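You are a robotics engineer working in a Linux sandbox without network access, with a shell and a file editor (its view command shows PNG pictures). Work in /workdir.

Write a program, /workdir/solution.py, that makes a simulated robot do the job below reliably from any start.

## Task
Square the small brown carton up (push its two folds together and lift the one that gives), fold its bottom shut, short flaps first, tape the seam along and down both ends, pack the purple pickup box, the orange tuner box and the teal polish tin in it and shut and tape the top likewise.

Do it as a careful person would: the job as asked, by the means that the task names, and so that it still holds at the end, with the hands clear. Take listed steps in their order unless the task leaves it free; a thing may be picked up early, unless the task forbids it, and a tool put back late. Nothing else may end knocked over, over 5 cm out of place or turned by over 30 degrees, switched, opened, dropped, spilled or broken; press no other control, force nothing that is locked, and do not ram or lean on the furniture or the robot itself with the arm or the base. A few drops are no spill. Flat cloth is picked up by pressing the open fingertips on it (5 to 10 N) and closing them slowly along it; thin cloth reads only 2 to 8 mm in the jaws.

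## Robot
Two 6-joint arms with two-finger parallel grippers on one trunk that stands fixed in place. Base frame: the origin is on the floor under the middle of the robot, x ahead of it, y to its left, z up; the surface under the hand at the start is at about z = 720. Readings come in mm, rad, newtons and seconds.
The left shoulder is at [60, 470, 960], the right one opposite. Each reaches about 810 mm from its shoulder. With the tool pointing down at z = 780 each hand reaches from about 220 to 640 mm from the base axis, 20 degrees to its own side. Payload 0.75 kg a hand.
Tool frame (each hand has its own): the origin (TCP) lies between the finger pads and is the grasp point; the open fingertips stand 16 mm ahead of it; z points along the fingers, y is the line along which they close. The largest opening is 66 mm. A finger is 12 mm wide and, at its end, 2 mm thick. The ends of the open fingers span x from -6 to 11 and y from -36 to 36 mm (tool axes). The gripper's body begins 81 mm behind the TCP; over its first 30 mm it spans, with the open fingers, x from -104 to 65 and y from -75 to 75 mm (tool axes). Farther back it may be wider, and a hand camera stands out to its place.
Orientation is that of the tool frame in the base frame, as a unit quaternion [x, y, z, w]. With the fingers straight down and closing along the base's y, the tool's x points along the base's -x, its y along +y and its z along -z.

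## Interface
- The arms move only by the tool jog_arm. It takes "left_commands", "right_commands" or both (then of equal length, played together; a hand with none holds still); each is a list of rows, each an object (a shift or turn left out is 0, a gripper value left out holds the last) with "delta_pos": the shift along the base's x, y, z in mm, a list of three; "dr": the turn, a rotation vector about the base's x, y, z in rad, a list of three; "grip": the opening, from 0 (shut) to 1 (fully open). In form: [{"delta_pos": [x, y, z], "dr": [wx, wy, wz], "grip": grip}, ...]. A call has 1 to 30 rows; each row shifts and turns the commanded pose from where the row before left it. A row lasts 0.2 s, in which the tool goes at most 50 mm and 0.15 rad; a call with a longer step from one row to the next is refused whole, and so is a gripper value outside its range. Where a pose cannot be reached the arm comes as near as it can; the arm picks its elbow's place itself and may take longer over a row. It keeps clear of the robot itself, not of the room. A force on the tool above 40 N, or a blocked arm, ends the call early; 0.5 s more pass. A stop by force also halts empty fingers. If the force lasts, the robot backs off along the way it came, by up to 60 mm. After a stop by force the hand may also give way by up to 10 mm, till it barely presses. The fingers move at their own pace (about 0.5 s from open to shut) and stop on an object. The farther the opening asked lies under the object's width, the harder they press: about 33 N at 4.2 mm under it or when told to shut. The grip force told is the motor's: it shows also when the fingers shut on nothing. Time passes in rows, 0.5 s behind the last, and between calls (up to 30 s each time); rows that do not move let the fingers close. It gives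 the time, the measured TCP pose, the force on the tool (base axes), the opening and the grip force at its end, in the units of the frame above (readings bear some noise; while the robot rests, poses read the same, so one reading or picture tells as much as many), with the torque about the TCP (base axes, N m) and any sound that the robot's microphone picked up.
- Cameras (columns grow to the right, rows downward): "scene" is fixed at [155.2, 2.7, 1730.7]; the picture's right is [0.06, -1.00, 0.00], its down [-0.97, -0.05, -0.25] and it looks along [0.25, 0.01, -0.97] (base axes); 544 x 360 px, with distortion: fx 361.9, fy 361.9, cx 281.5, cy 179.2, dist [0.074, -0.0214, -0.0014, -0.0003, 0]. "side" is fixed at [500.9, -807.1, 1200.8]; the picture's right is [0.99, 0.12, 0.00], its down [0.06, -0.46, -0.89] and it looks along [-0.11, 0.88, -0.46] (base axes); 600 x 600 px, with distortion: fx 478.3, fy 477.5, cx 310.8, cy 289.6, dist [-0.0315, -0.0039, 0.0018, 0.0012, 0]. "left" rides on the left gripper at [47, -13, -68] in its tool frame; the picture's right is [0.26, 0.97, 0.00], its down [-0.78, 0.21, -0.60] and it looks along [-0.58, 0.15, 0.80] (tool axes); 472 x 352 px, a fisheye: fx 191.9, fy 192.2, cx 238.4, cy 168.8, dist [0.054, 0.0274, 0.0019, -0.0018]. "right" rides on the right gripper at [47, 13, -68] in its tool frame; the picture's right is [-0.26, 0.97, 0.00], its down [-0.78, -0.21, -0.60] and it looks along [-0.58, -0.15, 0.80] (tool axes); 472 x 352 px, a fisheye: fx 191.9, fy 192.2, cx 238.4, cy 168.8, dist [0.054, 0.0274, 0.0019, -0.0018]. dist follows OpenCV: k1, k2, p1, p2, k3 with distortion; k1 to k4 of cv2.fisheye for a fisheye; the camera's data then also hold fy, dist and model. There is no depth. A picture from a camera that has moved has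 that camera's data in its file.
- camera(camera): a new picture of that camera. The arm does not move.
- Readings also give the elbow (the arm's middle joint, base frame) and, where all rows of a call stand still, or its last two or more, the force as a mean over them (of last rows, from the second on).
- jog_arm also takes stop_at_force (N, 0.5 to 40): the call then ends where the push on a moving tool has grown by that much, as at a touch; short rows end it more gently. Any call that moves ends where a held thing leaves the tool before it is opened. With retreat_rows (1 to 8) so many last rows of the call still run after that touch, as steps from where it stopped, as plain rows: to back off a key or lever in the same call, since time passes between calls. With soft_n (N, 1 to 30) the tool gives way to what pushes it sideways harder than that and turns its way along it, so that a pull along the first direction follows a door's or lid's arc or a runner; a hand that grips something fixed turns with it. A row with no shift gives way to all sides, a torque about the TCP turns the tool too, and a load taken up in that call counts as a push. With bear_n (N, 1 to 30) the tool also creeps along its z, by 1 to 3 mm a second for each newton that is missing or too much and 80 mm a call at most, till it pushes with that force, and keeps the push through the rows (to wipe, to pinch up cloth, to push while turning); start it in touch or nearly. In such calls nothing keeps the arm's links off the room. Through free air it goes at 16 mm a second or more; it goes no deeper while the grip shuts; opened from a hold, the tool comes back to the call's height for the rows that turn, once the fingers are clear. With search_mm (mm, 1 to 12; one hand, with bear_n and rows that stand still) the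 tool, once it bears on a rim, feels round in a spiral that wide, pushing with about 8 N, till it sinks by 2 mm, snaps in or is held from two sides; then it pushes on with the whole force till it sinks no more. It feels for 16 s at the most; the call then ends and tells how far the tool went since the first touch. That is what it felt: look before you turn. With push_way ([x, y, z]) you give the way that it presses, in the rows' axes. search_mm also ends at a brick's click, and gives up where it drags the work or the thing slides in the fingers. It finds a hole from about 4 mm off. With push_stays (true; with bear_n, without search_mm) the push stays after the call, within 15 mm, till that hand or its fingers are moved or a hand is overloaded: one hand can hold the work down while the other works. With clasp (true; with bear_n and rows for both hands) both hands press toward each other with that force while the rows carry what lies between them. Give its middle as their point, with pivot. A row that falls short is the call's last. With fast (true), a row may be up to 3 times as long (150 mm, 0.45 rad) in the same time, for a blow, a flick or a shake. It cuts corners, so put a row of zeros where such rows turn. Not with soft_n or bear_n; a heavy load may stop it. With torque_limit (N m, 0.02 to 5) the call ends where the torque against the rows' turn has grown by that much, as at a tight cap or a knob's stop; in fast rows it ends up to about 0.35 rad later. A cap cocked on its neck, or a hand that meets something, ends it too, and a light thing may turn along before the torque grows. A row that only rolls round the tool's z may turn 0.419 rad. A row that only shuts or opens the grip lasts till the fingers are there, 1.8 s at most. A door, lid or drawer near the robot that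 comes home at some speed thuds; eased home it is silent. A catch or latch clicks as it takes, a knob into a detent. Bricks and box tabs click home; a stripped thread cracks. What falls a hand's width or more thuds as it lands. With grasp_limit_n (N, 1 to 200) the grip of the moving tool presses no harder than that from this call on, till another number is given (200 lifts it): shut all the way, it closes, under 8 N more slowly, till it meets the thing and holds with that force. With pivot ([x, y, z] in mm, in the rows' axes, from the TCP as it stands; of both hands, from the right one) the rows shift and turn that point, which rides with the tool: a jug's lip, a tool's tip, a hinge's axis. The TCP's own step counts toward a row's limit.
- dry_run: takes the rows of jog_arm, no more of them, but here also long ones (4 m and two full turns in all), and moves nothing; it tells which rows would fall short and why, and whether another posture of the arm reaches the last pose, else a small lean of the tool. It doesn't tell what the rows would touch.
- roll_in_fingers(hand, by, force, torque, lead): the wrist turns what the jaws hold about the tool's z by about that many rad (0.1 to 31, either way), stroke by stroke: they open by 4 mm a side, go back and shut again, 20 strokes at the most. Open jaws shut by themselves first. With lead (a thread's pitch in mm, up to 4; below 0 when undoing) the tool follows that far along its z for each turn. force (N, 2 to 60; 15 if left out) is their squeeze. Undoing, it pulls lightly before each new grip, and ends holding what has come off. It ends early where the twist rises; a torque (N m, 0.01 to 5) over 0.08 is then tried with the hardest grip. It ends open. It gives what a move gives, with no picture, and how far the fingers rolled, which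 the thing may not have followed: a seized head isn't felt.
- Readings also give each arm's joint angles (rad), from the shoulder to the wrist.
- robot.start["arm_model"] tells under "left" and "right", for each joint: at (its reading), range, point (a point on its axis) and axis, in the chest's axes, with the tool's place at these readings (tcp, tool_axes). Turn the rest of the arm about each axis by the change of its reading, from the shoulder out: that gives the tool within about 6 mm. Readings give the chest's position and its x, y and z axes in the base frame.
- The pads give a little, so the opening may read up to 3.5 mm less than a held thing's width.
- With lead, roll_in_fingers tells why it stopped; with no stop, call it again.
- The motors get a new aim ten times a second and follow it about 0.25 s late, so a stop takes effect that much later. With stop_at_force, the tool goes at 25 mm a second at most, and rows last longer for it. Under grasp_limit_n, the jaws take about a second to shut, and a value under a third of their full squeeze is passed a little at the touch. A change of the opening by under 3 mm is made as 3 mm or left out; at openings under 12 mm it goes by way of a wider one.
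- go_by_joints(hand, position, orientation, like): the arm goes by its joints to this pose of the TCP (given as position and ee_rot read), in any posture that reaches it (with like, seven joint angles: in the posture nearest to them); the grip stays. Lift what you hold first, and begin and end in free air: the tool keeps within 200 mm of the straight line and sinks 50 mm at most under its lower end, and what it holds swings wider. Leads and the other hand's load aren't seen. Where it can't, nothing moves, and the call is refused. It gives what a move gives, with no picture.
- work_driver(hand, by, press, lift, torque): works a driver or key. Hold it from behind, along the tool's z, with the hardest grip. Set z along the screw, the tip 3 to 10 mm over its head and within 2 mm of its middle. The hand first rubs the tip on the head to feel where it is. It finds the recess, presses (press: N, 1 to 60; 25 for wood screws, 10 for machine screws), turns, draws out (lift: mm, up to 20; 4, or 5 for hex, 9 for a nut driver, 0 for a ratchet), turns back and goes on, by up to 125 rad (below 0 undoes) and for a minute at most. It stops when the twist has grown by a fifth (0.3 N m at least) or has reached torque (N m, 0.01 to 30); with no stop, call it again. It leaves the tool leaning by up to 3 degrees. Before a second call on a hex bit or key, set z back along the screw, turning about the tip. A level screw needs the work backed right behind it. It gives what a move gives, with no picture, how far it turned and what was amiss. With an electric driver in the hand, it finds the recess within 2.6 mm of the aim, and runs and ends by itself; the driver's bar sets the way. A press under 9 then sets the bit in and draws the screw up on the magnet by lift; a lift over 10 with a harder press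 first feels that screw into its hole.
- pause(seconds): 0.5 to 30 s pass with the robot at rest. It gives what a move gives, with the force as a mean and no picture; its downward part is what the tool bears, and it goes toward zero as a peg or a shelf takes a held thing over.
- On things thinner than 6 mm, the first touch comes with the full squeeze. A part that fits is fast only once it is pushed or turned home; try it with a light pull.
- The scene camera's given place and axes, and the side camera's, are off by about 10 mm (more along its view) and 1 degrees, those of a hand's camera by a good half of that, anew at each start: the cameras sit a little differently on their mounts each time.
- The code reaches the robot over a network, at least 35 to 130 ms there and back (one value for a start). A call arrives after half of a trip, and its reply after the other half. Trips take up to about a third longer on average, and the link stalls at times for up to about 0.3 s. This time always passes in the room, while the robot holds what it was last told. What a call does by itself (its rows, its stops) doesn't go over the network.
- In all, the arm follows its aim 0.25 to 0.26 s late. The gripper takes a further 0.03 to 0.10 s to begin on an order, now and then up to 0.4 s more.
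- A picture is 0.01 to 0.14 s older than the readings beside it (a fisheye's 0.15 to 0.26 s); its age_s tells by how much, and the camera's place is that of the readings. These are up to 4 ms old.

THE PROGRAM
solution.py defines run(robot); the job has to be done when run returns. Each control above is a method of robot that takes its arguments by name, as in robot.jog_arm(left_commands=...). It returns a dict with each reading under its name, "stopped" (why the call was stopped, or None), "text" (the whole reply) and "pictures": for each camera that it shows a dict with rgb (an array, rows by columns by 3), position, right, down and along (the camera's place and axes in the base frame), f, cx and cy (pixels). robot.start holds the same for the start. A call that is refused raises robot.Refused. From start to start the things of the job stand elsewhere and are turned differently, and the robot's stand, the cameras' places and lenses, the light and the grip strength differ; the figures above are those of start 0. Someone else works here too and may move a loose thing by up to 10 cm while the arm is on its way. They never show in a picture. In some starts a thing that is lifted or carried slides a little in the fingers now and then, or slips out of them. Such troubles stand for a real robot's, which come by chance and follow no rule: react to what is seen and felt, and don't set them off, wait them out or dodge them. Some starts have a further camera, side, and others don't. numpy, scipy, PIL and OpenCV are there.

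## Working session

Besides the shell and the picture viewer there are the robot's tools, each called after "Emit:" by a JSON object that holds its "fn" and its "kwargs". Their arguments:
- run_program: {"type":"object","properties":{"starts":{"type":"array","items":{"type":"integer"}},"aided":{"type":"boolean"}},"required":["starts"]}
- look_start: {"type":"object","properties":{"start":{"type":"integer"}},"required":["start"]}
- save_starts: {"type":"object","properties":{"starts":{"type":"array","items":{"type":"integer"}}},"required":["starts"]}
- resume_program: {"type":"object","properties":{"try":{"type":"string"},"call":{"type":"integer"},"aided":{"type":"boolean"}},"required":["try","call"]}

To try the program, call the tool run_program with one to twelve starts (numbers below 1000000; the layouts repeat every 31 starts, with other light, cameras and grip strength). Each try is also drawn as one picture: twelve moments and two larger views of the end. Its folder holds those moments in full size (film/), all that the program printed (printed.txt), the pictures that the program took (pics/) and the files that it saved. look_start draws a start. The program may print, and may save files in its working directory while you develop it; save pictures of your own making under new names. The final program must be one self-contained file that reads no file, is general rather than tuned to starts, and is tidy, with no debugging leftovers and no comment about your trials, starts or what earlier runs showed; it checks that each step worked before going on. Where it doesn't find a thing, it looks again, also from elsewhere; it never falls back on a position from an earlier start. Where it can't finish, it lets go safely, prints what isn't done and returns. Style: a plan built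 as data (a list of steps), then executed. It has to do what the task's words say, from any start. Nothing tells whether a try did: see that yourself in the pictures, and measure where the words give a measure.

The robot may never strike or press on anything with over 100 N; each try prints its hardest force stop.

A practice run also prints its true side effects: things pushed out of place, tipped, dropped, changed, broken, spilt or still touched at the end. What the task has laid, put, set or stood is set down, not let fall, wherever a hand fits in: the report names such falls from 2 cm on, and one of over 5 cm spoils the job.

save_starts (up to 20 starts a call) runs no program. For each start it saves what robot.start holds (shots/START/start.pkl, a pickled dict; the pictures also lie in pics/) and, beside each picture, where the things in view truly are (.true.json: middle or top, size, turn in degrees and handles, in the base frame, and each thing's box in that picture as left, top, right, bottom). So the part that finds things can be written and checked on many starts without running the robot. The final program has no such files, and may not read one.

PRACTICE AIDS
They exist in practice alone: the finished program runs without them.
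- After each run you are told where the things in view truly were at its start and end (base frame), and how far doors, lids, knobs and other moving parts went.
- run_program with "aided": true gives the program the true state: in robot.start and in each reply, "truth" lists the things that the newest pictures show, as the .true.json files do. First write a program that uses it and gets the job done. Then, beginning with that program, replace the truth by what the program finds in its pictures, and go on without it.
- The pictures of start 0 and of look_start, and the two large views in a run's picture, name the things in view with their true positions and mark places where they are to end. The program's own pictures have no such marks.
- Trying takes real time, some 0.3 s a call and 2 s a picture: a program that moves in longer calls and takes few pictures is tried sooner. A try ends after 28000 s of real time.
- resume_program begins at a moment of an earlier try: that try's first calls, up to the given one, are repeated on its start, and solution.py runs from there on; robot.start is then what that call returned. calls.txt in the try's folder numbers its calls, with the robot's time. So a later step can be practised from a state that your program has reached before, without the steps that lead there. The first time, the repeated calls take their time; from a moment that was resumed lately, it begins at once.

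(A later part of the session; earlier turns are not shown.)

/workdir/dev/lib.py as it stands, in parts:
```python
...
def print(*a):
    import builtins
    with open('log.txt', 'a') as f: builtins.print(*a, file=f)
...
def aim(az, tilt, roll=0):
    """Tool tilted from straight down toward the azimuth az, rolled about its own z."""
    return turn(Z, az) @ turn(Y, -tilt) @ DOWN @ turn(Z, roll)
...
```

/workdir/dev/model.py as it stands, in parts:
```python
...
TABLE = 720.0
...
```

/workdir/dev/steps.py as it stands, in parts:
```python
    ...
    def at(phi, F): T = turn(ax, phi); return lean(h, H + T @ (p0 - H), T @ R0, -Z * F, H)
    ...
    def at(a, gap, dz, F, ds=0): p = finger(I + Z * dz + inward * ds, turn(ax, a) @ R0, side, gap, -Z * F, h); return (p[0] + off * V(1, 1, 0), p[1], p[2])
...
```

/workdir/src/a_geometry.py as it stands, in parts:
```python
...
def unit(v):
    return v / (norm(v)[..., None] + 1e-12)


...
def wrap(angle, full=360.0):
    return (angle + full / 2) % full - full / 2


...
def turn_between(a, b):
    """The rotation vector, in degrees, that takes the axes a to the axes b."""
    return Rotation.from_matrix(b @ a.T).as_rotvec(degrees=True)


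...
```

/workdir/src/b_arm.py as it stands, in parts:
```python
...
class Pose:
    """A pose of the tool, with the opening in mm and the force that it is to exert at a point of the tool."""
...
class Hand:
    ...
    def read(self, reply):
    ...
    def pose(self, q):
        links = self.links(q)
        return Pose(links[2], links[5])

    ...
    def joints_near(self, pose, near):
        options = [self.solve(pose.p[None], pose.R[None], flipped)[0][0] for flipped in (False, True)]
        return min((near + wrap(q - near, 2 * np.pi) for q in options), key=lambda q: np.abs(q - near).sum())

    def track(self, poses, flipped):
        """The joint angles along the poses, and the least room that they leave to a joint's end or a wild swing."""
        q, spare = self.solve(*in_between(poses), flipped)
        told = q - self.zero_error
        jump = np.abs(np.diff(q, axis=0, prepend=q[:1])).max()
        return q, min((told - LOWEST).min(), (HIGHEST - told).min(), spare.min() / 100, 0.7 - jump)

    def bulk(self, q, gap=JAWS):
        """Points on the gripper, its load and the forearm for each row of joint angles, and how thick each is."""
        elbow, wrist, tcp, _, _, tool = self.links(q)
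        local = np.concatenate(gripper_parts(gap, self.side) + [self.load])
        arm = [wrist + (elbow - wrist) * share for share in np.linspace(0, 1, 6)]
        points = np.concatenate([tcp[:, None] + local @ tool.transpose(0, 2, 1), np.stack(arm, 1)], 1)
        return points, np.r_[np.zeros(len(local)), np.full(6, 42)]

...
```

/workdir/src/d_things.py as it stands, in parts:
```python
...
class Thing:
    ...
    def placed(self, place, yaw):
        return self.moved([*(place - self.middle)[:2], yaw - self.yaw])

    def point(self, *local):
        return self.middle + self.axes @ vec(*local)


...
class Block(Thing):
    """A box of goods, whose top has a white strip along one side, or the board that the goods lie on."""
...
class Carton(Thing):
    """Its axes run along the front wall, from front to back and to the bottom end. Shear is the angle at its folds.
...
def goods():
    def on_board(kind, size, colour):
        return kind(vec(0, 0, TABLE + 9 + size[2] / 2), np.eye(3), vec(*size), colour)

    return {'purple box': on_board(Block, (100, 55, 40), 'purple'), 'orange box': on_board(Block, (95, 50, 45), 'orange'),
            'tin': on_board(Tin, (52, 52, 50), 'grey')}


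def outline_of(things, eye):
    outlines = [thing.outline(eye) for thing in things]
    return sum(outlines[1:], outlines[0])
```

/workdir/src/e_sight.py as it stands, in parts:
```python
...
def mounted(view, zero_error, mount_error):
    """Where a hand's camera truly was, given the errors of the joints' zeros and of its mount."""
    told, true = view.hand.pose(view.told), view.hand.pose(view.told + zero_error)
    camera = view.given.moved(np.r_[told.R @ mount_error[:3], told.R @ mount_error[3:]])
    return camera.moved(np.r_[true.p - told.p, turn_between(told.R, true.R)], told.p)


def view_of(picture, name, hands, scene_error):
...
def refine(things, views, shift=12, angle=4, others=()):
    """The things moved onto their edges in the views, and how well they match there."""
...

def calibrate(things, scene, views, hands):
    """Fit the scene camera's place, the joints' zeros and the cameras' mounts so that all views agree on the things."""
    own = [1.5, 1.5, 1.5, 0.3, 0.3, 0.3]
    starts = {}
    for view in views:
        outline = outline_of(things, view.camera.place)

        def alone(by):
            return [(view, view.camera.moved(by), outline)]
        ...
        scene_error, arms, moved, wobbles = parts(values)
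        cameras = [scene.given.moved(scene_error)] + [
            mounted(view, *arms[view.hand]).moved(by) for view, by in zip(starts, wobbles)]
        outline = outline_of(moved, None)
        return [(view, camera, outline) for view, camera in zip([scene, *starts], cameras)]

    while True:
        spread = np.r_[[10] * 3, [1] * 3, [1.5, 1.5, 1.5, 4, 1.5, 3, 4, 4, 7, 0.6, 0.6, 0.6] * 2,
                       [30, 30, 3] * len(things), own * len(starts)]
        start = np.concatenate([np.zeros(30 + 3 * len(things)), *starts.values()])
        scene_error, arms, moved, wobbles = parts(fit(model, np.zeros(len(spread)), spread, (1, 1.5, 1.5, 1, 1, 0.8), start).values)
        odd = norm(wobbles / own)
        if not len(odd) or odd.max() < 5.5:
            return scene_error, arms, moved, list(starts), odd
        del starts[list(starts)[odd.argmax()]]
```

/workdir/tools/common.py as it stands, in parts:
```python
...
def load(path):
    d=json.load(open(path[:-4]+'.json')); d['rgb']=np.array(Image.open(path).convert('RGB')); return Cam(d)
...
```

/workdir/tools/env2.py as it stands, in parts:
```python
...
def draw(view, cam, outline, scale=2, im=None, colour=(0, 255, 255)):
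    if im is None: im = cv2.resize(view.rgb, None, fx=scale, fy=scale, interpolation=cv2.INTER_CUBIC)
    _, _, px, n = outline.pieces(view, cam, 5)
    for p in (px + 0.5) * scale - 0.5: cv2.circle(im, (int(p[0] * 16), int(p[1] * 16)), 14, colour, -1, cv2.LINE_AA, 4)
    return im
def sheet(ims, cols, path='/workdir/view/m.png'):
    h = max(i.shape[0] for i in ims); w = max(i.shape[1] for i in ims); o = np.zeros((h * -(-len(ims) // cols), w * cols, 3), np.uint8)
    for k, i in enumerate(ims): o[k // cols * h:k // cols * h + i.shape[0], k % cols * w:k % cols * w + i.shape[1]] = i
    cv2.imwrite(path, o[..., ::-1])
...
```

```bash
cd /workdir; for r in runs/03[89]* runs/040* runs/041*; do echo "== $r"; sed -n '/^RESUME/,$p' $r/solution.py; done; cat runs/041*/log.txt | cut -c1-220 | head -70
```

```text
== runs/038_start8
RESUME=(33,158)
def main(b):
    L, R = b.L, b.R
    park(b, L); park(b, R); take_gun(b); b.snap('side', 'right')
    b.go(R=(R.cp + Z * 120, None)); t = Taper(b); T = t.T
    b.reach(R, [t.pose(-200, 20, -10), t.pose(-135, -45, -10), t.pose(0, 11, 0), t.pose(120, -40, 55)]); t.rep('turned'); print(np.degrees(R.q)); gun_report(b, 'turned', T)
    b.snap('side', 'right', 'scene')
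== runs/039_start8
RESUME=(38,177)
def main(b):
    L, R = b.L, b.R; t = Taper(b); T = t.T; n = np.cross(Z, T)
    b.swing(R, [t.pose(-200, 20, -10), t.pose(-135, -45, -10), t.pose(0, 11, 0), t.pose(120, -40, 55)]); t.rep('turned'); print(np.degrees(R.q)); b.snap('side')
    Rl = aim(azimuth(-T), 38); p = t.top + T * 55
    b.reach(L, [tip(p + Z * 110, Rl, MID), tip(p, Rl, MID)], 1); b.to(L=tip(p + Z * 70, Rl, MID), tries=3); off = (L.cp - L.p) * V(1, 1, 0)
    q = lean(L, p + Z * 4 - Rl @ MID, Rl, -Z * 8); b.go(L=(q[0] + off, q[1]), v=8); sh(b, 'held', 'l')
    t.o, t.G = gun_in_hand(b); t.settle(-140, -55, -15); b.snap('left')
    t.step(-119, -55, -15, T * 3); t.step(-119, -55, -15, T * 7); r = t.step(-119, -20, -15, T * 7); b.snap('side'); r = t.step(-119, -5, -12, T * 5)
    t.step(-116, 8, -8, T * 2 - Z * 4); t.step(-108, 11, -4, T * 1 - Z * 6); t.step(-60, 11, 0, T * 2 - Z * 6); t.step(10, 11, 0, T * 2 - Z * 6)
    b.go(L=(L.p + Z * 25 + T * 20, None), v=8); t.rep('left off'); b.go(L=(L.cp + Z * 40 + T * 40 - n * 60, None)); b.snap('side', 'left')
    Rl = aim(-95, 42); p = t.top - T * 25 - n * 48
    b.go(L=tip(p + Z * 50 - n * 60, Rl, MID, 0)); t.step(55, 11, 5, T * 2 - Z * 6)
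    b.to(L=tip(p + Z * 20, Rl, MID), tries=3); off = (L.cp - L.p) * V(1, 1, 0); q = lean(L, p - Rl @ MID, Rl, -Z * 10); b.go(L=(q[0] + off, q[1]), v=8); t.rep('left on')
    t.step(100, 11, 20, T * 2 - Z * 6); t.step(108, 11, 30, T * 2 - Z * 6); t.step(116, 8, 42, -T * 3 - Z * 5); t.step(119, 0, 55, -T * 6 - Z * 2); b.snap('side', 'scene')
    t.step(119, -25, 60, -T * 7 - Z * 2); t.step(119, -55, 60, -T * 7 - Z * 2); b.snap('side')
    for lam in (50, 40, 30, 20): t.step(119, -55, lam, -T * 6)
    b.snap('side'); t.step(160, -50, 20); t.step(200, 0, 20); b.snap('side', 'scene')
== runs/040_start8
RESUME=(39,225)
def main(b):
    L, R = b.L, b.R; t = Taper(b); T = t.T; n = np.cross(Z, T)
    b.go(L=(L.p + Z * 60, None)); 
    c, G = b.mem['gun']; az = azimuth(G[:, 0]); p = c + G @ V(-46, -18, 0); p[2] = 741; Rg = aim(az - 9, 0, 180)
    b.go(R=[(R.cp + Z * 80, None), (R.cp + Z * 80 - T * 250, None)]); b.swing(R, [(p + Z * 250, Rg), (p, Rg)]); gun_report(b, 'over', X)
    b.reach(L, [(t.top + T * 175 + Z * 30, aim(azimuth(-T), 35))], 1); b.snap('left', 'scene')
    b.go(L=(L.cp + Z * 80, None)); b.snap('left')
    b.go(R=(p + Z * 120, Rg), v=15); gun_report(b, '120', X)
    for z in (90, 60, 40, 20, 5): b.go(R=(p + Z * z, Rg), v=6); gun_report(b, z, X); b.show('', 'r')
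    b.go(R=(None, None, 0.8)); gun_report(b, 'open', X); b.go(R=(R.cp + Z * 100, None)); b.snap('side')
== runs/041_start8
RESUME=(39,207)
def main(b):
    L, R = b.L, b.R; t = Servo(b); T = t.T; n = np.cross(Z, T); t.off = Z * 4
    t.step(76, 11, 5, (0, -6), tries=2); t.step(84, 11, 20, (0, -6), tries=2); t.step(88, 11, 35, (0, -6), tries=2); t.step(92, 11, 50, (0, -6), tries=2); t.step(98, 11, 55, (0, -6), tries=2); b.snap('left')
    t.step(104, 11, 55, (0, -5), tries=1); t.step(112, 10, 55, (0, -2), tries=1); t.step(120, 2, 55, None, tries=2); t.step(122, -6, 55, None, tries=2)
    t.step(119, -6, 55, (-4, 0)); t.step(119, -6, 55, (-8, 0)); t.step(119, -20, 55, (-8, 0)); t.step(119, -40, 55, (-8, 0)); t.step(119, -60, 55, (-8, 0)); b.snap('left', 'scene')
    for lam in (45, 35, 25): t.step(119, -60, lam, (-7, 0))
    t.step(160, -50, 25); t.step(170, 60, 25)
    b.go(L=(L.p + Z * 40, None)); b.go(L=(L.p + Z * 60 - n * 100, None)); b.go(R=(R.cp + Z * 60 + n * 100, None)); b.go(R=(R.cp - T * 200 + n * 50, None))
    b.reach(L, [(t.top + T * 175 + Z * 90, aim(azimuth(-T), 35))], 1); b.snap('left')
209 (76 11 5 (0, -6)) off[ -1. -11.   4.] roller [77.  8. 11.] lean 5 tilt 4 yaw 1 hand [156.  61.  99.] fR [0. 7.] fL [ 8. 22.] [ 371. -110.  841.] kb=90 fb=90 ft=3 lb=90 rb=90
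211 (84 11 20 (0, -6)) off[  3. -29.   4.] roller [82. 12. 11.] lean 21 tilt 4 yaw 1 hand [170.  59.  87.] fR [1. 6.] fL [ 6. 23.] [ 371. -111.  841.] kb=90 kt=-1 fb=90 ft=3 lb=90 rb=90
213 (88 11 35 (0, -6)) off[ 21. -52.   4.] roller [75. 16. 11.] lean 40 tilt 6 yaw 1 hand [185.  43.  69.] fR [2. 7.] fL [ 6. 23.] [ 371. -111.  841.] kb=90 kt=-1 fb=90 ft=3 lb=90 rb=90
215 (92 11 50 (0, -6)) off[ 37. -76.   4.] roller [81. 16. 10.] lean 54 tilt 6 yaw 3 hand [196.  31.  51.] fR [2. 4.] fL [ 6. 22.] [ 371. -111.  841.] kb=90 kt=-1 fb=90 ft=3 lb=90 rb=90
   ! 216 None ['heard: rip']
217 (98 11 55 (0, -6)) off[ 47. -82.   4.] roller [92.  1.  9.] lean 56 tilt 1 yaw 1 hand [197.  30.  49.] fR [2. 5.] fL [ 6. 22.] [ 371. -111.  841.] kb=90 kt=-1 fb=90 ft=3 lb=90 rb=90
219 (104 11 55 (0, -5)) off[ 55. -81.   4.] roller [93. -1. 10.] lean 56 tilt 1 yaw 0 hand [197.  28.  49.] fR [-0.  2.] fL [ 7. 22.] [ 371. -111.  841.] kb=90 kt=-1 fb=90 ft=3 lb=90 rb=90
220 (112 10 55 (0, -2)) off[ 25. -76.   4.] roller [155.  -7. -26.] lean 39 tilt -6 yaw 5 hand [193.  59.  49.] fR [-3. -4.] fL [ 7. 22.] [ 371. -111.  841.] kb=90 kt=-1 fb=90 ft=3 lb=90 rb=90
222 (120 2 55 None) off[ 16. -70.  26.] roller [122.  -3.  -7.] lean 54 tilt -1 yaw -1 hand [190.  64.  51.] fR [-1. -5.] fL [ 6. 22.] [ 371. -111.  841.] kb=90 kt=-1 fb=90 ft=3 lb=90 rb=90
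224 (122 -6 55 None) off[ 18. -68.  24.] roller [121.  -1.  -5.] lean 55 tilt -0 yaw -0 hand [190.  64.  51.] fR [-3. -4.] fL [ 5. 22.] [ 371. -111.  841.] kb=90 kt=-1 fb=90 ft=3 lb=90 rb=90
225 (119 -6 55 (-4, 0)) off[ 18. -68.  27.] roller [120.  -1. -10.] lean 54 tilt -1 yaw 1 hand [189.  70.  51.] fR [ 2. -4.] fL [ 4. 21.] [ 371. -111.  841.] kb=90 kt=-1 fb=90 ft=3 lb=90 rb=90
   ! 226 None ['heard: rip']
226 (119 -6 55 (-8, 0)) off[ 18. -70.  34.] roller [122.   3. -17.] lean 52 tilt 0 yaw 2 hand [186.  79.  48.] fR [ 8. -4.] fL [ 3. 20.] [ 372. -112.  841.] kb=90 fb=90 ft=2 lb=90 rb=90
   ! 227 None ['heard: rip']
227 (119 -20 55 (-8, 0)) off[ 17. -80.  39.] roller [122.  14. -27.] lean 52 tilt -1 yaw 8 hand [186.  87.  35.] fR [ 9. -4.] fL [ 2. 19.] [ 373. -113.  841.] kb=90 fb=90 ft=2 lb=90 rb=90
   ! 228 None ['heard: rip']
228 (119 -40 55 (-8, 0)) off[ 16. -86.  47.] roller [121.   8. -51.] lean 53 tilt 0 yaw 2 hand [186.  89.  35.] fR [11. -5.] fL [ 2. 20.] [ 373. -113.  841.] kb=90 fb=90 ft=2 lb=90 rb=90
229 (119 -60 55 (-8, 0)) off[ 16. -87.  44.] roller [122.   2. -56.] lean 51 tilt -1 yaw 1 hand [183.  96.  34.] fR [ 8. -2.] fL [ 2. 20.] [ 373. -114.  841.] kb=90 fb=90 ft=1 lb=90 rb=90
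232 (119 -60 45 (-7, 0)) off[ 16. -88.  48.] roller [121.   1. -65.] lean 45 tilt 4 yaw -1 hand [181.  95.  34.] fR [ 8. -6.] fL [ 2. 21.] [ 373. -114.  841.] kb=90 fb=90 ft=1 lb=90 rb=90
   ! 233 None ['heard: snap']
233 (119 -60 35 (-7, 0)) off[ 15. -88.  46.] roller [124.   2. -57.] lean 37 tilt 5 yaw -2 hand [178.  96.  35.] fR [ 8. -6.] fL [ 3. 20.] [ 375. -114.  841.] kb=90 kt=2 fb=90 lb=90 rb=90
234 (119 -60 25 (-7, 0)) off[ 14. -89.  41.] roller [130.   0. -54.] lean 27 tilt 5 yaw -4 hand [177.  96.  35.] fR [ 9. -4.] fL [ 1. 20.] [ 375. -115.  841.] kb=90 kt=2 fb=90 lb=90 rb=90
235 (160 -50 25 None) off[ 17. -81.  35.] roller [155. -11. -40.] lean 31 tilt -1 yaw -5 hand [185.  78.  45.] fR [-2. -3.] fL [ 3. 21.] [ 375. -115.  841.] kb=90 kt=2 fb=90 lb=90 rb=90
236 (170 60 25 None) off[ 10. -75.  41.] roller [181.  -9.  51.] lean 28 tilt 1 yaw -3 hand [182.  78.  46.] fR [ 0. -6.] fL [ 2. 20.] [ 375. -115.  841.] kb=90 kt=2 fb=90 lb=90 rb=90
   ? ik left margin -0.11 jump 0.16 [ 38.1  59.9  11.3  32.7  86.4 -52.4] [ 500.4  -11.9 1002. ]
   ! 238 None ['left hand out of reach, approached as far as the arm can: row 4 (row 4: the arm is stretched; short by 28.0 mm and 0.0 rad)']
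122, in go
    if r['stopped'] and 'as was asked' not in r['stopped'] and s.strict: raise RuntimeError(r['stopped'])
                                                                         ^^^^^^^^^^^^^^^^^^^^^^^^^^^^^^^^
RuntimeError: out of reach
```

View /workdir/start0/pics/000_side.png

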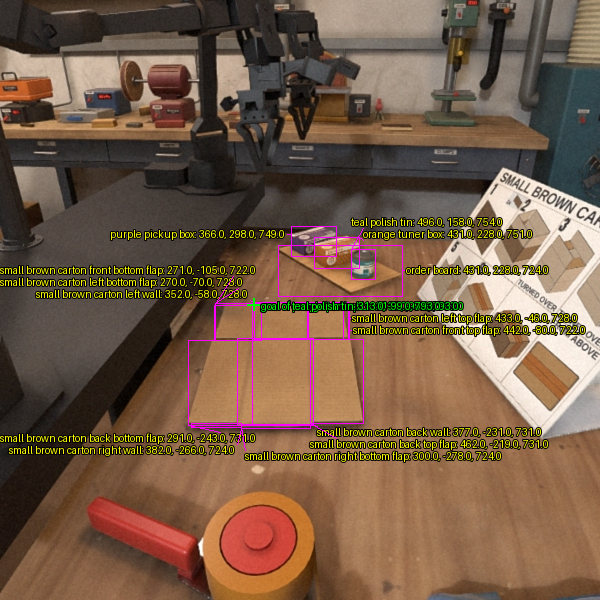

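```bash
cd /workdir; cat tools/t_hand.py | cut -c1-260; ls runs/060_start0 | head -30; python3 - <<'E'
import pickle,glob
p,t,h=pickle.load(open(sorted(glob.glob('/workdir/runs/060_start0/s*_right.pkl'))[0],'rb'))
print({k:(v if k!='rgb' else v.shape) for k,v in p.items()}); print(list(t)); print(t['red tape gun'] if 'red tape gun' in t else None)
E
nproc; free -g
```

```text
exec(open('/workdir/tools/env2.py').read())
def flat(t):
    P = [vec(*v['pivot']) for k, v in t.items() if 'pivot' in v]; w = t.get('carton right wall'); c = t['carton']
    yaw = c['yaw']; A = [azimuth(v['axis']) for k, v in t.items() if 'axis' in v]; yaw = yaw + np.mean([wrap(a - yaw, 90) for a in A])
    d = heading(yaw); n = np.cross(Z, d); o = vec(*c['centre']); o[2] = 0
    def p(a, b, z): return o + d * a + n * b + Z * z
    F = [[p(-105, -120.5, 725), p(245, -120.5, 730), p(245, 120.5, 730), p(-105, 120.5, 725)]]
    O = Outline.of_faces(F); O.edges = np.concatenate([O.edges, [[p(35, s * 52, 728), p(35, s * 119, 728)] for s in (-1, 1)]]); return O
ims = []; E = []
for s in range(31):
    r = start(s); t = truth0(s)
    if 'carton' not in t: continue
    O = flat(t)
    for k in ('order board', 'purple pickup box', 'orange tuner box'):
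        if k in t: O = O + Outline.of_box(Box(vec(*t[k]['centre']), turn(Z, t[k]['yaw']), vec(*t[k]['size'])))
    for c in ('left', 'right', 'scene'):
        v = View(r['pictures'][c]); v.leave_out((v.tone < np.median(v.tone[v.tone > 4]) - 0.55) & (v.redness + v.yellowness < 0.45), 2); p = vec(*r[c + '_position']) if c != 'scene' else None
        model = lambda x: [(v, v.camera.moved(x, p), O)]; sp = [8] * 3 + [3] * 3 if p is not None else [12] * 3 + [1] * 3
        best = max((fit(model, np.zeros(6), sp, (5, 4, 3), start=np.r_[0, 0, 0, a]) for a in np.r_[np.zeros((1, 3)), CORNERS * sp[3] * 0.8]), key=lambda f: f.score)
        f = fit(model, np.zeros(6), sp, (3, 2, 2, 1.5, 1, 1, 0.8, 0.7), start=best.values)
        print(s, c[0], f.values, 'm%.2f n%d' % (f.match, f.count), f.doubt.round(1)[[0, 3]], end=' | ' if c != 'scene' else '\n')
        if s in (7, 11): ims.append(draw(v, *model(f.values)[0][1:], 1.2))
sheet(ims, 3)
calls.txt
film
film.png
log.txt
pics
printed.txt
s007_right.pkl
s007_right.png
s011_right.pkl
s011_right.png
s016_right.pkl
s016_right.png
s021_right.pkl
s021_right.png
s025_right.pkl
s025_right.png
s029_right.pkl
s029_right.png
s033_right.pkl
s033_right.png
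s037_right.pkl
s037_right.png
s041_right.pkl
s041_right.png
s046_right.pkl
s046_right.png
s050_right.pkl
s050_right.png
s055_right.pkl
s055_right.png
{'position': array([ 422.3, -194.5, 1028.3]), 'right': array([-0.9755,  0.0586,  0.2124]), 'down': array([0.1574, 0.8597, 0.4859]), 'along': array([-0.1541,  0.5073, -0.8478]), 'f': 191.9, 'cx': 238.4, 'cy': 168.8, 'fy': 192.2, 'dist': array([ 0.054 ,  0.0274,  0.0019, -0.0018]), 'model': 'fisheye', 'age_s': 0.173, 'rgb': (352, 472, 3)}
['carton', 'purple pickup box', 'carton inside', 'orange tuner box', 'teal polish tin', 'carton left wall', 'order board', 'carton left bottom flap', 'carton front bottom flap', 'carton left top flap', 'carton front top flap', 'carton back wall', 'carton back bottom flap', 'carton back top flap', 'carton right wall', 'carton right bottom flap', 'carton right top flap']
None
2
               total        used        free      shared  buff/cache   available
Mem:               3           0           3           0           0           3
Swap:              0           0           0
```

```bash
cd /workdir; cat >> tools/env2.py <<'E'
NAMES = {'carton': 'carton', 'board': 'order board', 'purple box': 'purple pickup box', 'orange box': 'orange tuner box', 'tin': 'teal polish tin', 'gun': 'red tape gun'}
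def true_carton(T, shear=90):
    T = {k[7:]: t for k, t in T.items() if k.startswith('carton ') and 'pivot' in t}
    n = max(t.get('n', 0) for t in T.values()); T = {k: t for k, t in T.items() if t.get('n', 0) == n}
    th = [180 - t['now'] if k == 'back wall' else t['now'] for k, t in T.items() if k.endswith('wall')]
    m = Carton(vec(0, 0, 0), np.eye(3), th[0] if th else shear, np.zeros((2, 4))); A, B = [], []; g = m.slant; o = np.cross(g, Z)
    for k, t in T.items():
        w = k.split()
        if w[1] == 'wall': p, ax = m.at(*{'right': (1, -1), 'back': (1, 1), 'left': (-1, 1)}[w[0]]), Z
        else:
            e = 1 if w[1] == 'bottom' else -1; m.bends[(e + 1) // 2, ['front', 'right', 'back', 'left'].index(w[0])] = t['now']
            p, ax = {'front': (m.at(0, -1, e * 50.5) - Y * 1.7, -X), 'back': (m.at(0, 1, e * 50.5) + Y * 1.7, X), 'right': (m.at(1, 0, e * 47) + o * 1.7, -g), 'left': (m.at(-1, 0, e * 47) - o * 1.7, g)}[w[0]]; ax = ax * e
        A += [p - ax * 30, p + ax * 30]; B += [vec(*t['pivot']) - vec(*t['axis']) * 30, vec(*t['pivot']) + vec(*t['axis']) * 30]
    A, B = np.array(A), np.array(B); R = Rotation.align_vectors(B - B.mean(0), A - A.mean(0))[0].as_matrix()
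    return Carton(B.mean(0) - R @ A.mean(0), R, m.shear, m.bends)
def true_things(t):
    out = {'carton': true_carton(t)}
    for k, o in {**goods(), 'board': Block(vec(0, 0, TABLE + 4.5), np.eye(3), vec(150, 290, 9), 'card'), 'gun': Gun(vec(0, 0, TABLE + 29), np.eye(3))}.items():
        if NAMES[k] in t: out[k] = o.placed(vec(*t[NAMES[k]]['centre']), t[NAMES[k]]['yaw'])
    return out
E
cat > tools/t_cal2.py <<'E'
exec(open('/workdir/tools/env2.py').read())
def hands_of(h):
    H = [Hand('left'), Hand('right')]
    for k in H: k.joints, k.gap = h[k.name][2], h[k.name][3]
    return H
for s in (0, 5, 28):
    H = [Hand('left'), Hand('right')]; views = []
    def load(f, name):
        p, t, h = pickle.load(open(f, 'rb'))
        for k in H: k.joints, k.gap = h[k.name][2], h[k.name][3]
        return view_of(p, name, H, np.zeros(6)), t
    V = {n: [load(f, n)[0] for f in sorted(_g.glob(f'/workdir/runs/060_start{s}/s*_{n}.pkl'))] for n in ('left', 'right')}
    scene, t = load(sorted(_g.glob(f'/workdir/runs/060_start{s}/s*_scene.pkl'))[0], 'scene')
    T = true_things(t); T = {k: T[k] for k in ('carton', 'board', 'purple box', 'orange box')}
    things, r = refine(list(T.values()), [scene], 20, 3); print(s, 'scene only', [(a.middle - b.middle)[:2].round() for a, b in zip(things, T.values())])
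    ref = None
    for sel in (slice(0, 16), slice(0, 8), slice(8, 16), slice(0, 5), slice(5, 10)):
        t0 = time.time(); se, arms, moved, used, odd = calibrate(things, scene, V['left'][sel] + V['right'][sel], H)
        print(len(used), '%.0fs' % (time.time() - t0), 'scene', se, 'things', [(a.middle - b.middle)[:2].round() for a, b in zip(moved, T.values())][:2], 'odd %.1f' % odd.max())
        ref = ref or arms
        for k in H:
            d = np.array([k.pose(v.told + arms[k][0]).p - k.pose(v.told + ref[k][0]).p for v in V[k.name]])
            print('    ', k.name, np.degrees(arms[k][0]), arms[k][1], 'tcp diff', d.mean(0), d.std(0))
E
python3 tools/t_cal2.py
```

```text
0 scene only [array([-13.,  21.]), array([0., 4.]), array([6., 2.]), array([2., 3.])]
32 24s scene [ 1.1 -6.8  6.4 -0.6  0.   0.6] things [array([-9.,  5.]), array([-0., -9.])] odd 4.9
     left [ 1.7  1.1  0.1 -3.3 -0.4  3.7] [ 1.8  1.3 -7.7  0.5 -0.4 -0.2] tcp diff [0. 0. 0.] [0. 0. 0.]
     right [ 3.   0.8 -0.3 -6.   0.  -1.1] [-4.6  0.2  2.8  0.7 -0.1 -0.1] tcp diff [0. 0. 0.] [0. 0. 0.]
16 10s scene [ 2.  -4.8  4.9 -0.8  0.   0.2] things [array([-9.,  2.]), array([  1., -12.])] odd 4.3
     left [ 1.9  1.2 -0.3 -3.4 -0.4  3.6] [ 2.8  3.9 -6.1  0.7 -0.7 -0.2] tcp diff [ 0.5 -2.3  1.4] [0.6 0.2 0.2]
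     right [ 2.7  0.7  0.  -5.9 -0.  -1.3] [-2.8 -0.2  2.5  0.6 -0.4 -0.1] tcp diff [ 0.5 -2.2 -0.3] [0.4 0.3 0.2]
16 10s scene [-1.6 -7.4  9.6 -0.4  0.2  1. ] things [array([-14.,   8.]), array([-7., -5.])] odd 4.0
     left [ 1.8 -0.1  2.2 -2.9 -1.1  4.1] [-1.7 -3.5 -8.8  0.   0.4 -0.1] tcp diff [-5.4  4.6 -1.2] [1.1 2.3 1.5]
     right [ 3.9  0.7  0.1 -6.3 -0.1 -0.1] [-5.8  0.7  2.5  0.8  0.1 -0.1] tcp diff [-5.7  3.3 -0.4] [0.6 0.9 0.3]
10 6s scene [ 2.3 -4.1  3.5 -0.8 -0.1  0.1] things [array([-6.,  3.]), array([  3., -10.])] odd 4.5
     left [ 1.6  1.  -0.  -3.3 -0.2  3.4] [ 2.5 -0.2 -4.5  0.7 -0.6 -0.1] tcp diff [0.6 0.6 1.2] [0.2 0.4 0.2]
     right [ 2.8  0.9 -0.3 -6.1 -0.1 -1.3] [-1.8 -0.9  3.9  0.4 -0.7 -0. ] tcp diff [ 1.6 -0.8  0.1] [0.2 0.4 0.2]
10 6s scene [-0.5 -1.8  3.9 -0.7  0.2  0.1] things [array([-17.,   7.]), array([ -3., -11.])] odd 4.5
     left [ 3.   1.3  0.5 -3.8 -1.3  4.3] [  2.2  -1.4 -13.1   0.5  -0.2  -0.2] tcp diff [-6.7 -6.3 -4.1] [1.8 2.  0.7]
     right [ 3.2  1.8 -0.4 -5.8  0.  -0.5] [-2.1  1.8 -5.3  0.5 -0.3 -0.1] tcp diff [-1.6  1.6 -6.8] [0.4 0.4 0.7]
5 scene only [array([16., -7.]), array([18., -6.]), array([-5., -5.]), array([ 6., -7.])]
31 34s scene [-5.7  3.4 -2.1  0.3  0.6  1. ] things [array([2., 7.]), array([-2.,  8.])] odd 4.3
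     left [ 0.8  0.1  0.2 -4.1  1.3  1. ] [-1.6 -1.9 -3.1 -0.1 -0.3 -0. ] tcp diff [0. 0. 0.] [0. 0. 0.]
     right [ 2.2  0.3 -0.5 -3.4 -0.7 -4.1] [ 1.4  1.  -2.7  0.6 -0.5 -0.2] tcp diff [0. 0. 0.] [0. 0. 0.]
15 14s scene [-5.9  3.  -2.7  0.4  0.6  0.9] things [array([1., 9.]), array([-2.,  9.])] odd 4.2
     left [ 0.8 -0.3  0.4 -4.3  1.1  0.9] [-0.8 -0.5 -2.9 -0.1 -0.3 -0. ] tcp diff [0.4 1.  1.3] [0.3 0.3 0.3]
     right [ 2.2  0.6 -0.8 -3.3 -0.6 -4. ] [ 1.8  1.8 -3.4  0.7 -0.6 -0.2] tcp diff [ 0.1  1.2 -0.7] [0.3 0.3 0.2]
16 10s scene [-5.7  3.6 -1.4  0.2  0.6  1. ] things [array([2., 6.]), array([-2.,  6.])] odd 1.8
     left [ 0.8  0.5 -0.5 -4.   1.7  1.1] [-2.9 -2.2 -3.5 -0.2 -0.   0. ] tcp diff [ 0.5 -1.6 -0.3] [0.4 0.7 0.5]
     right [ 2.1  0.  -0.2 -3.5 -0.7 -4.2] [ 0.8  0.5 -1.9  0.5 -0.3 -0.2] tcp diff [-0.1 -1.8  0.8] [0.4 0.2 0.2]
10 6s scene [-0.8  6.6 -3.1  0.5  0.7  0.3] things [array([ 2., 10.]), array([ 3., 10.])] odd 4.5
     left [ 0.6 -0.2  0.4 -4.2  1.2  0.5] [-0.3 -2.7 -3.  -0.6 -0.5  0. ] tcp diff [1.1 1.7 1.4] [0.4 0.2 0.3]
     right [ 2.3  0.6 -1.  -3.5 -0.8 -3.2] [ 2.7  0.9 -1.4  0.3 -0.9 -0.1] tcp diff [0.5 2.2 0.1] [0.6 0.4 0.3]
10 6s scene [-5.6  3.  -1.9  0.3  0.6  0.6] things [array([1., 5.]), array([0., 5.])] odd 1.7
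     left [ 1.1  0.2 -0.5 -4.5  1.3  1. ] [-0.8 -1.  -2.2  0.1 -0.5 -0. ] tcp diff [ 0.7 -3.3  2.3] [0.8 0.4 0.4]
     right [ 1.6  0.9 -0.6 -3.3 -0.5 -4.2] [ 0.9  0.8 -7.8  0.3 -0.4 -0.2] tcp diff [ 2.5 -2.7 -3.8] [0.7 0.6 0.4]
28 scene only [array([-8.,  1.]), array([-15.,  -6.]), array([2., 0.]), array([-3., -6.])]
32 27s scene [  1.3 -18.   15.6   1.1  -0.4   0.6] things [array([-2.,  7.]), array([-6.,  7.])] odd 3.4
     left [ 0.6 -0.4  1.  -2.   0.  -5.2] [ -0.1   5.  -12.8   0.6   0.1   0.1] tcp diff [0. 0. 0.] [0. 0. 0.]
     right [-1.4 -1.1  0.9  4.9 -0.5 -4.3] [ 3.3  3.7 -4.5  0.4 -0.5 -0.2] tcp diff [0. 0. 0.] [0. 0. 0.]
16 11s scene [  0.  -13.9  16.4   1.1  -0.4   0.2] things [array([-2., 10.]), array([-6., 10.])] odd 3.5
     left [ 0.4 -0.3  1.  -2.   0.  -5.8] [  2.9   2.8 -12.8  -0.   -0.4   0.2] tcp diff [ 1.3  1.3 -0.5] [0.3 0.2 0.1]
     right [-1.3 -0.8  0.5  5.  -0.4 -4. ] [ 3.3  4.7 -3.5  0.5 -0.5 -0.2] tcp diff [ 0.1  2.  -0.1] [0.4 0.3 0.3]
16 11s scene [  0.3 -17.9  15.3   1.   -0.5   1. ] things [array([-1.,  5.]), array([-9.,  4.])] odd 3.7
     left [ 0.6 -0.9  1.3 -1.6 -0.  -4.8] [-1.3  8.4 -9.9  1.3  0.3  0. ] tcp diff [-1.4  0.3  2.6] [0.2 0.5 0.6]
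     right [-1.3 -1.3  1.2  4.7 -0.6 -4.6] [ 2.9  2.3 -5.   0.2 -0.4 -0.2] tcp diff [-0.6 -1.2  0.2] [0.3 0.2 0.2]
10 6s scene [  1.5 -15.2  15.9   1.3  -0.2   0.6] things [array([-4., 13.]), array([-10.,  14.])] odd 2.7
     left [ 0.7 -0.5  1.6 -2.1  0.4 -5.1] [  0.7   3.3 -14.3   0.5  -0.4   0.1] tcp diff [-3.3  2.6 -2.6] [0.8 0.6 0.5]
     right [-0.6 -0.8  0.5  4.9 -0.5 -3.8] [ 5.2  3.4 -1.9  0.2 -0.8 -0.2] tcp diff [-3.3  5.5 -0.2] [1.1 0.4 0.3]
10 6s scene [ -1.5 -13.9  17.6   0.8  -0.4   0.4] things [array([-3.,  6.]), array([-10.,   7.])] odd 3.1
     left [ 1.4 -0.1  0.5 -2.4 -0.  -4.6] [ -1.9   0.8 -17.3   0.4   0.3   0.2] tcp diff [-2.6 -5.4  0.1] [1.4 0.2 0.5]
     right [-1.5 -0.9  0.9  5.1 -0.4 -4.6] [ 1.5  2.5 -8.5  0.2 -0.  -0.2] tcp diff [ 0.2 -0.3 -0.8] [0.1 0.2 0.2]
```

```bash
cd /workdir; python3 - <<'E'
import re
s=open('src/e_sight.py').read()
s=s.replace("def calibrate(things, scene, views, hands):","def calibrate(things, scene, views, hands, loose=(30, 30, 3)):").replace("[30, 30, 3] * len(things)","list(loose) * len(things)")
open('src/e_sight.py','w').write(s)
E
cat > tools/t_cal2.py <<'E'
exec(open('/workdir/tools/env2.py').read())
ims = []
for s in (0, 5, 28):
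    H = [Hand('left'), Hand('right')]; views = []
    def load(f, name):
        p, t, h = pickle.load(open(f, 'rb'))
        for k in H: k.joints, k.gap = h[k.name][2], h[k.name][3]
        return view_of(p, name, H, np.zeros(6)), t
    V = {n: [load(f, n)[0] for f in sorted(_g.glob(f'/workdir/runs/060_start{s}/s*_{n}.pkl'))] for n in ('left', 'right')}
    scene, t = load(sorted(_g.glob(f'/workdir/runs/060_start{s}/s*_scene.pkl'))[0], 'scene')
    T = true_things(t); T = {k: T[k] for k in ('carton', 'board', 'purple box', 'orange box')}
    se, ref, moved, used, odd = calibrate(list(T.values()), scene, V['left'][:12] + V['right'][:12], H, (0, 0, 0))
    print(s, 'ref', se, odd.round(1)); [print('    ', k.name, np.degrees(ref[k][0]), ref[k][1]) for k in H]
    O = outline_of(list(T.values()), None)
    if s == 0:
        ims.append(draw(scene, scene.given.moved(se), O, 2.5)[200:728, 300:1008])
        for v in (V['left'][0], V['left'][1], V['right'][0]): ims.append(draw(v, mounted(v, *ref[v.hand]), O, 1.5))
    se, arms, moved, used, odd = calibrate(list(T.values()), scene, V['left'][:12] + V['right'][:12], H)
    print('  free', se, [np.r_[(a.middle - b.middle)[:2], wrap(a.yaw - b.yaw)] for a, b in zip(moved, T.values())], odd.round(1))
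    for k in H:
        q = [k.joints_near(Pose(vec(380, y, 760), aim(-60 * k.side, 30)), vec(1, 0, 1.5, 0, 1, 0)) for y in (-100, 0)]
        print('    ', k.name, np.degrees(arms[k][0]), arms[k][1], 'tcp diff', [k.pose(a + arms[k][0]).p - k.pose(a + ref[k][0]).p for a in q])
sheet(ims, 2)
E
python3 tools/t_cal2.py
```

```text
0 ref [ 3.1 -4.1  1.9 -0.3 -0.   1.3] [2.8 1.1 0.5 2.7 1.4 1.8 1.7 2.5 0.6 1.  1.3 2.  1.  1.1 1.9 1.9 1.6 1.5 1.5 1.3 1.6 1.8 1.7 1.5]
     left [ 1.4  0.8 -0.4 -3.7 -0.2  3.6] [ 0.1 -2.9 -2.3 -0.2 -0.2 -0.1]
     right [ 1.8  1.5 -0.9 -6.2  0.  -1.3] [-5.6 -0.8  0.7  0.5 -0.  -0.1]
  free [ 2.9 -2.6  1.9 -0.3  0.1  0.8] [array([-3.9, -1.7, -0.4]), array([-1.1, -1.8, -0.8]), array([ 0.2, -0.8, -1. ]), array([-0.8, -1.4, -0.8])] [2.7 0.9 0.6 2.4 1.6 1.4 1.5 2.2 0.7 1.  1.2 1.7 1.  1.  1.7 1.9 1.3 1.1 1.3 1.3 1.5 1.5 1.7 1.5]
     left [ 1.6  0.8 -0.4 -3.7 -0.1  3.4] [ 0.5 -3.  -2.4 -0.2 -0.2 -0.1] tcp diff [array([-2.9, -1.5,  0. ]), array([-2.4, -1.5,  0. ])]
     right [ 1.9  1.1 -0.2 -6.1 -0.  -0.8] [-4.5 -0.4  0.6  0.5 -0.2 -0.1] tcp diff [array([-2.9, -1.6,  0.4]), array([-2.6, -1.4,  0.4])]
5 ref [  0.4  -1.9 -16.6   0.4  -0.    0.2] [3.1 1.2 1.1 2.5 2.1 1.  1.3 1.4 0.5 1.3 1.  1.6 1.7 1.2 1.3 1.9 1.5 1.1 1.  3.6 1.1 1.2 1.5 1.9]
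     left [ 1.2  1.4 -1.4 -4.   1.4  0.8] [-1.2 -1.5 -3.9 -0.1 -0.4 -0. ]
     right [ 1.4 -0.7  0.6 -3.  -0.8 -4.7] [ 2.3  0.3 -1.2  0.6 -0.4 -0.2]
  free [  1.5   0.1 -18.3   0.6  -0.1   0.7] [array([4.4, 8.1, 0.3]), array([0.2, 7.9, 0.8]), array([-0.3,  8.8,  0.6]), array([0.1, 8.6, 0.5])] [1.9 0.6 0.8 1.6 0.7 1.6 0.8 1.1 0.6 0.8 0.8 1.2 1.3 0.9 1.4 0.7 1.3 1.5 1.5 3.3 1.1 0.9 1.2 1.4]
     left [ 0.5  0.2  0.  -4.   1.2  0.7] [-1.1 -1.2 -2.2 -0.1 -0.3 -0. ] tcp diff [array([6.4, 6.9, 4.8]), array([3.9, 8.2, 4.3])]
     right [ 1.8  0.1 -0.7 -3.2 -0.7 -4.6] [ 1.6 -0.1 -0.6  0.4 -0.5 -0.2] tcp diff [array([ 1.1,  7.6, -0.5]), array([-0.7,  7.1, -0.5])]
28 ref [ 4.7 -2.9  0.4  0.1  0.1  0.5] [3.2 2.  1.4 2.7 2.  1.9 3.4 1.7 1.8 2.4 1.  1.5 3.  1.3 1.  1.3 1.3 2.4 0.7 1.5 2.5 1.3 1.5 1.1]
     left [ 1.   0.7 -0.6 -2.5 -0.  -5.7] [  4.1   5.7 -14.3   0.5  -0.6   0.1]
     right [-2.1 -1.4  1.5  4.9 -0.6 -4.3] [ 3.5  3.1 -5.2  0.3 -0.4 -0.2]
  free [ 5.8 -1.3 -2.4  0.3 -0.   0.7] [array([1.7, 5.8, 0.2]), array([1. , 6. , 0.5]), array([0.7, 5.9, 0.7]), array([0.7, 6.5, 0.5])] [2.3 1.6 1.3 1.9 2.3 2.4 2.9 1.8 1.7 2.  0.9 1.3 2.5 1.3 1.2 1.6 1.2 1.9 0.5 1.7 2.3 1.5 1.3 1.1]
     left [ 0.4 -0.   0.2 -2.5 -0.  -5.9] [  4.2   6.  -13.2   0.5  -0.5   0.1] tcp diff [array([4.8, 4.9, 2.8]), array([3. , 5.7, 2.4])]
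     right [-1.7 -0.7  0.6  4.8 -0.5 -4. ] [ 2.7  3.7 -5.3  0.3 -0.4 -0.2] tcp diff [array([ 0.2,  5.6, -1.3]), array([-1.3,  5.3, -1.5])]
```

View /workdir/view/m.png

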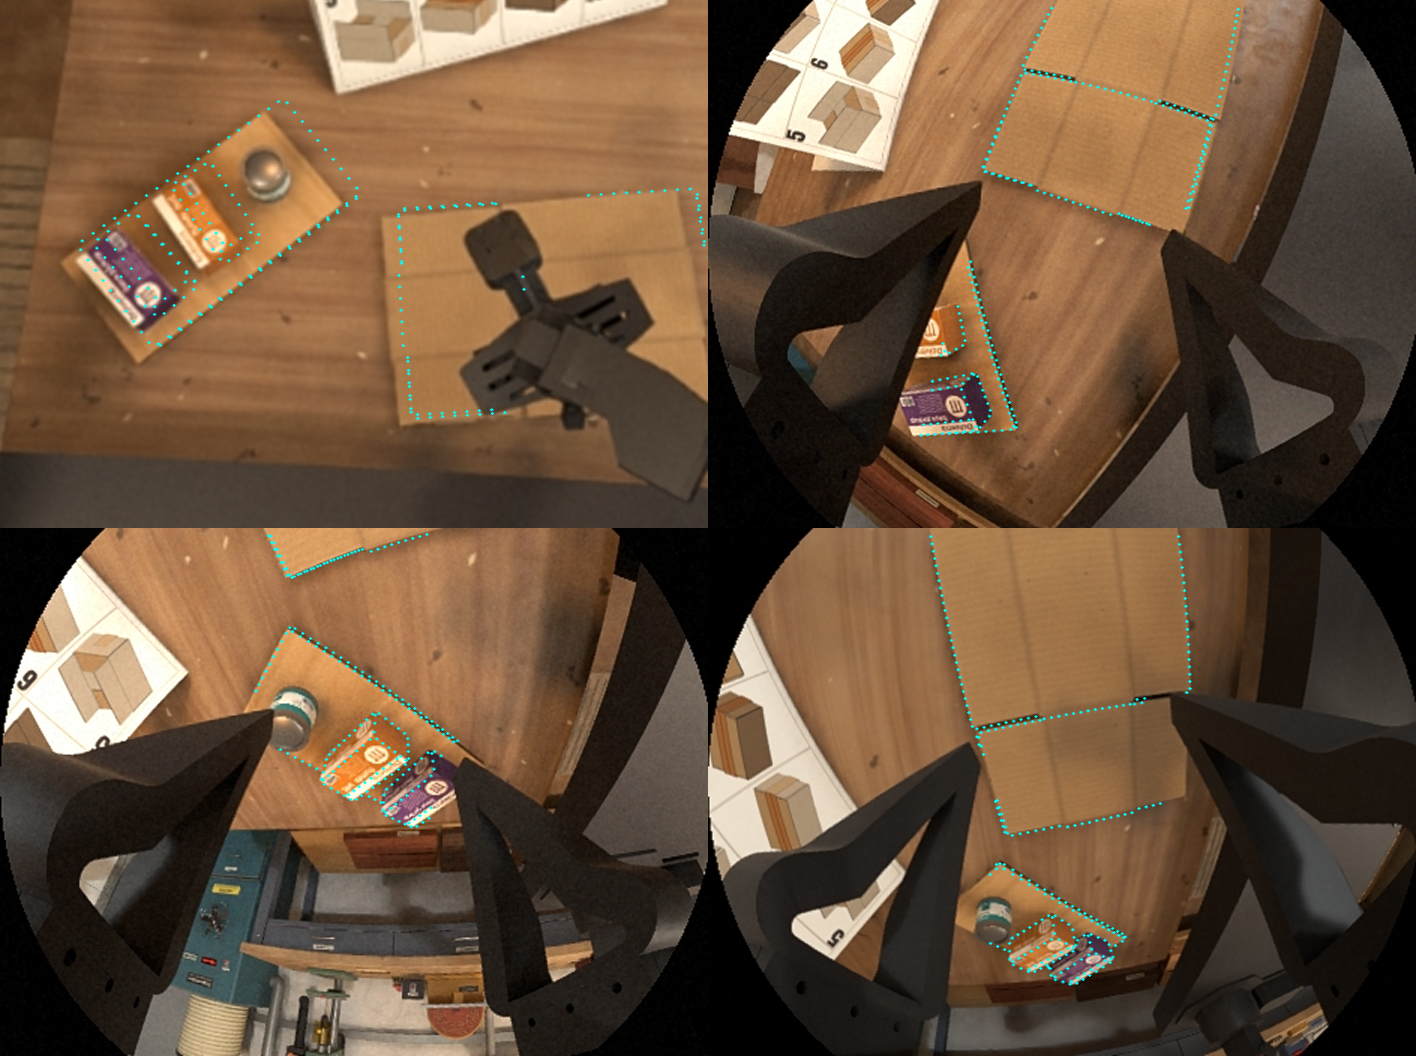

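```bash
cd /workdir; cat > tools/t_design.py <<'E'
exec(open('/workdir/tools/env2.py').read())
h = Hand('left'); rng = np.random.default_rng(1); C = []
def jac(q, lever):
    P = h.pose(q); o = P.point(lever); J = []
    for i in range(6):
        Q = h.pose(q + np.eye(6)[i] * np.radians(0.1)); J.append(np.r_[Q.point(lever) - o, turn_between(P.R, Q.R)] * 10)
    return np.array(J).T, P
while len(C) < 1500:
    a = (rng.integers(-36, 36) * 5, rng.integers(0, 12) * 5, rng.integers(-36, 36) * 5); R = aim(*a)
    p = np.round((vec(380, 40, 725) + rng.normal(0, 30, 3) * (1, 1, 0) - R @ unit(vec(-0.3, 0.08, 0.95)) * rng.uniform(270, 350) - R @ vec(47, 0, -68)) / 10) * 10
    q, room = h.track([Pose(p, R)], False); q = q[0]; pts = h.bulk(q[None])[0][0]
    if room < 0.2 or q[4] < 0.45 or pts[:, 2].min() < 890 or pts[:, 0].max() > 540 or p[0] < 260 or abs(q[3]) > 1.9 or abs(q[5]) > 2.2: continue
    J, P = jac(q, vec(47, -13, -68)); M = np.zeros((6, 6)); M[:3, :3] = M[3:, 3:] = P.R
    A = np.c_[J, M] / vec(2, 2, 2, .4, .4, .4)[:, None]; C.append((a, p, q, A.T @ A))
W = [jac(h.joints_near(Pose(vec(x, y, z), aim(t, tl, r)), vec(1, 0, 1.5, 0, 1, 0)), TIP)[0] for x, y, z, t, tl, r in ((380, -20, 730, -78, 23, 0), (340, -40, 840, -50, 54, 0), (400, 220, 760, 40, 0, 0), (360, -60, 880, -85, 48, 0), (350, 0, 850, -50, 54, 70))]
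prior = np.diag(1 / vec(1.5, 1.5, 1.5, 4, 1.5, 3, 4, 4, 7, .6, .6, .6) ** 2)
def cost(S):
    V = np.linalg.inv(prior + sum(C[i][3] for i in S))[:6, :6]; w = vec(1, 1, 1, 3, 3, 3)
    return np.sqrt(np.mean([np.trace((w[:, None] * J) @ V @ (w[:, None] * J).T) for J in W]))
for n in (4, 5, 6, 8):
    S = list(range(n))
    for it in range(2):
        for k in range(n): S[k] = min(range(len(C)), key=lambda i: cost(S[:k] + [i] + S[k + 1:]))
    print(n, cost(S))
    if n == 6:
        from itertools import permutations
        q0 = h.joints_near(Pose(vec(285, 552, 1090), aim(20, 10)), vec(1, 0, 1.5, 0, 1, 0)); print(np.degrees(q0))
        S = min(permutations(S), key=lambda o: sum(np.abs(b - a).max() for a, b in zip([q0] + [C[i][2] for i in o], [C[i][2] for i in o] + [q0])))
        for i in S: print('  ', tuple(C[i][1].astype(int).tolist()) + tuple(int(x) for x in C[i][0]), np.degrees(C[i][2]))
E
python3 tools/t_design.py
```

```text
4 2.967256021867397
5 2.770337652981222
6 2.617938046294499
[-20.  -29.  112.2   0.   86.8  -0. ]
   (450, 200, 920, -80, 50, 160) [ 18.2  16.8 110.5  66.6  47.4  92.4]
   (450, 200, 920, -80, 50, 160) [ 18.2  16.8 110.5  66.6  47.4  92.4]
   (280, -30, 940, 10, 25, -5) [ 75.1  38.8  57.9 -25.2  81.8  93.4]
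   (260, 290, 920, -80, 30, -25) [ 24.1 -20.2 144.5  36.6  44.  -55.1]
   (270, -30, 930, 20, 50, -130) [  83.2   47.7   53.6  -48.3   92.5 -122.8]
   (420, 220, 920, -125, 35, -35) [ 20.1  24.8  89.5  34.5  78.3 -80.9]
8 2.429752117589166
```

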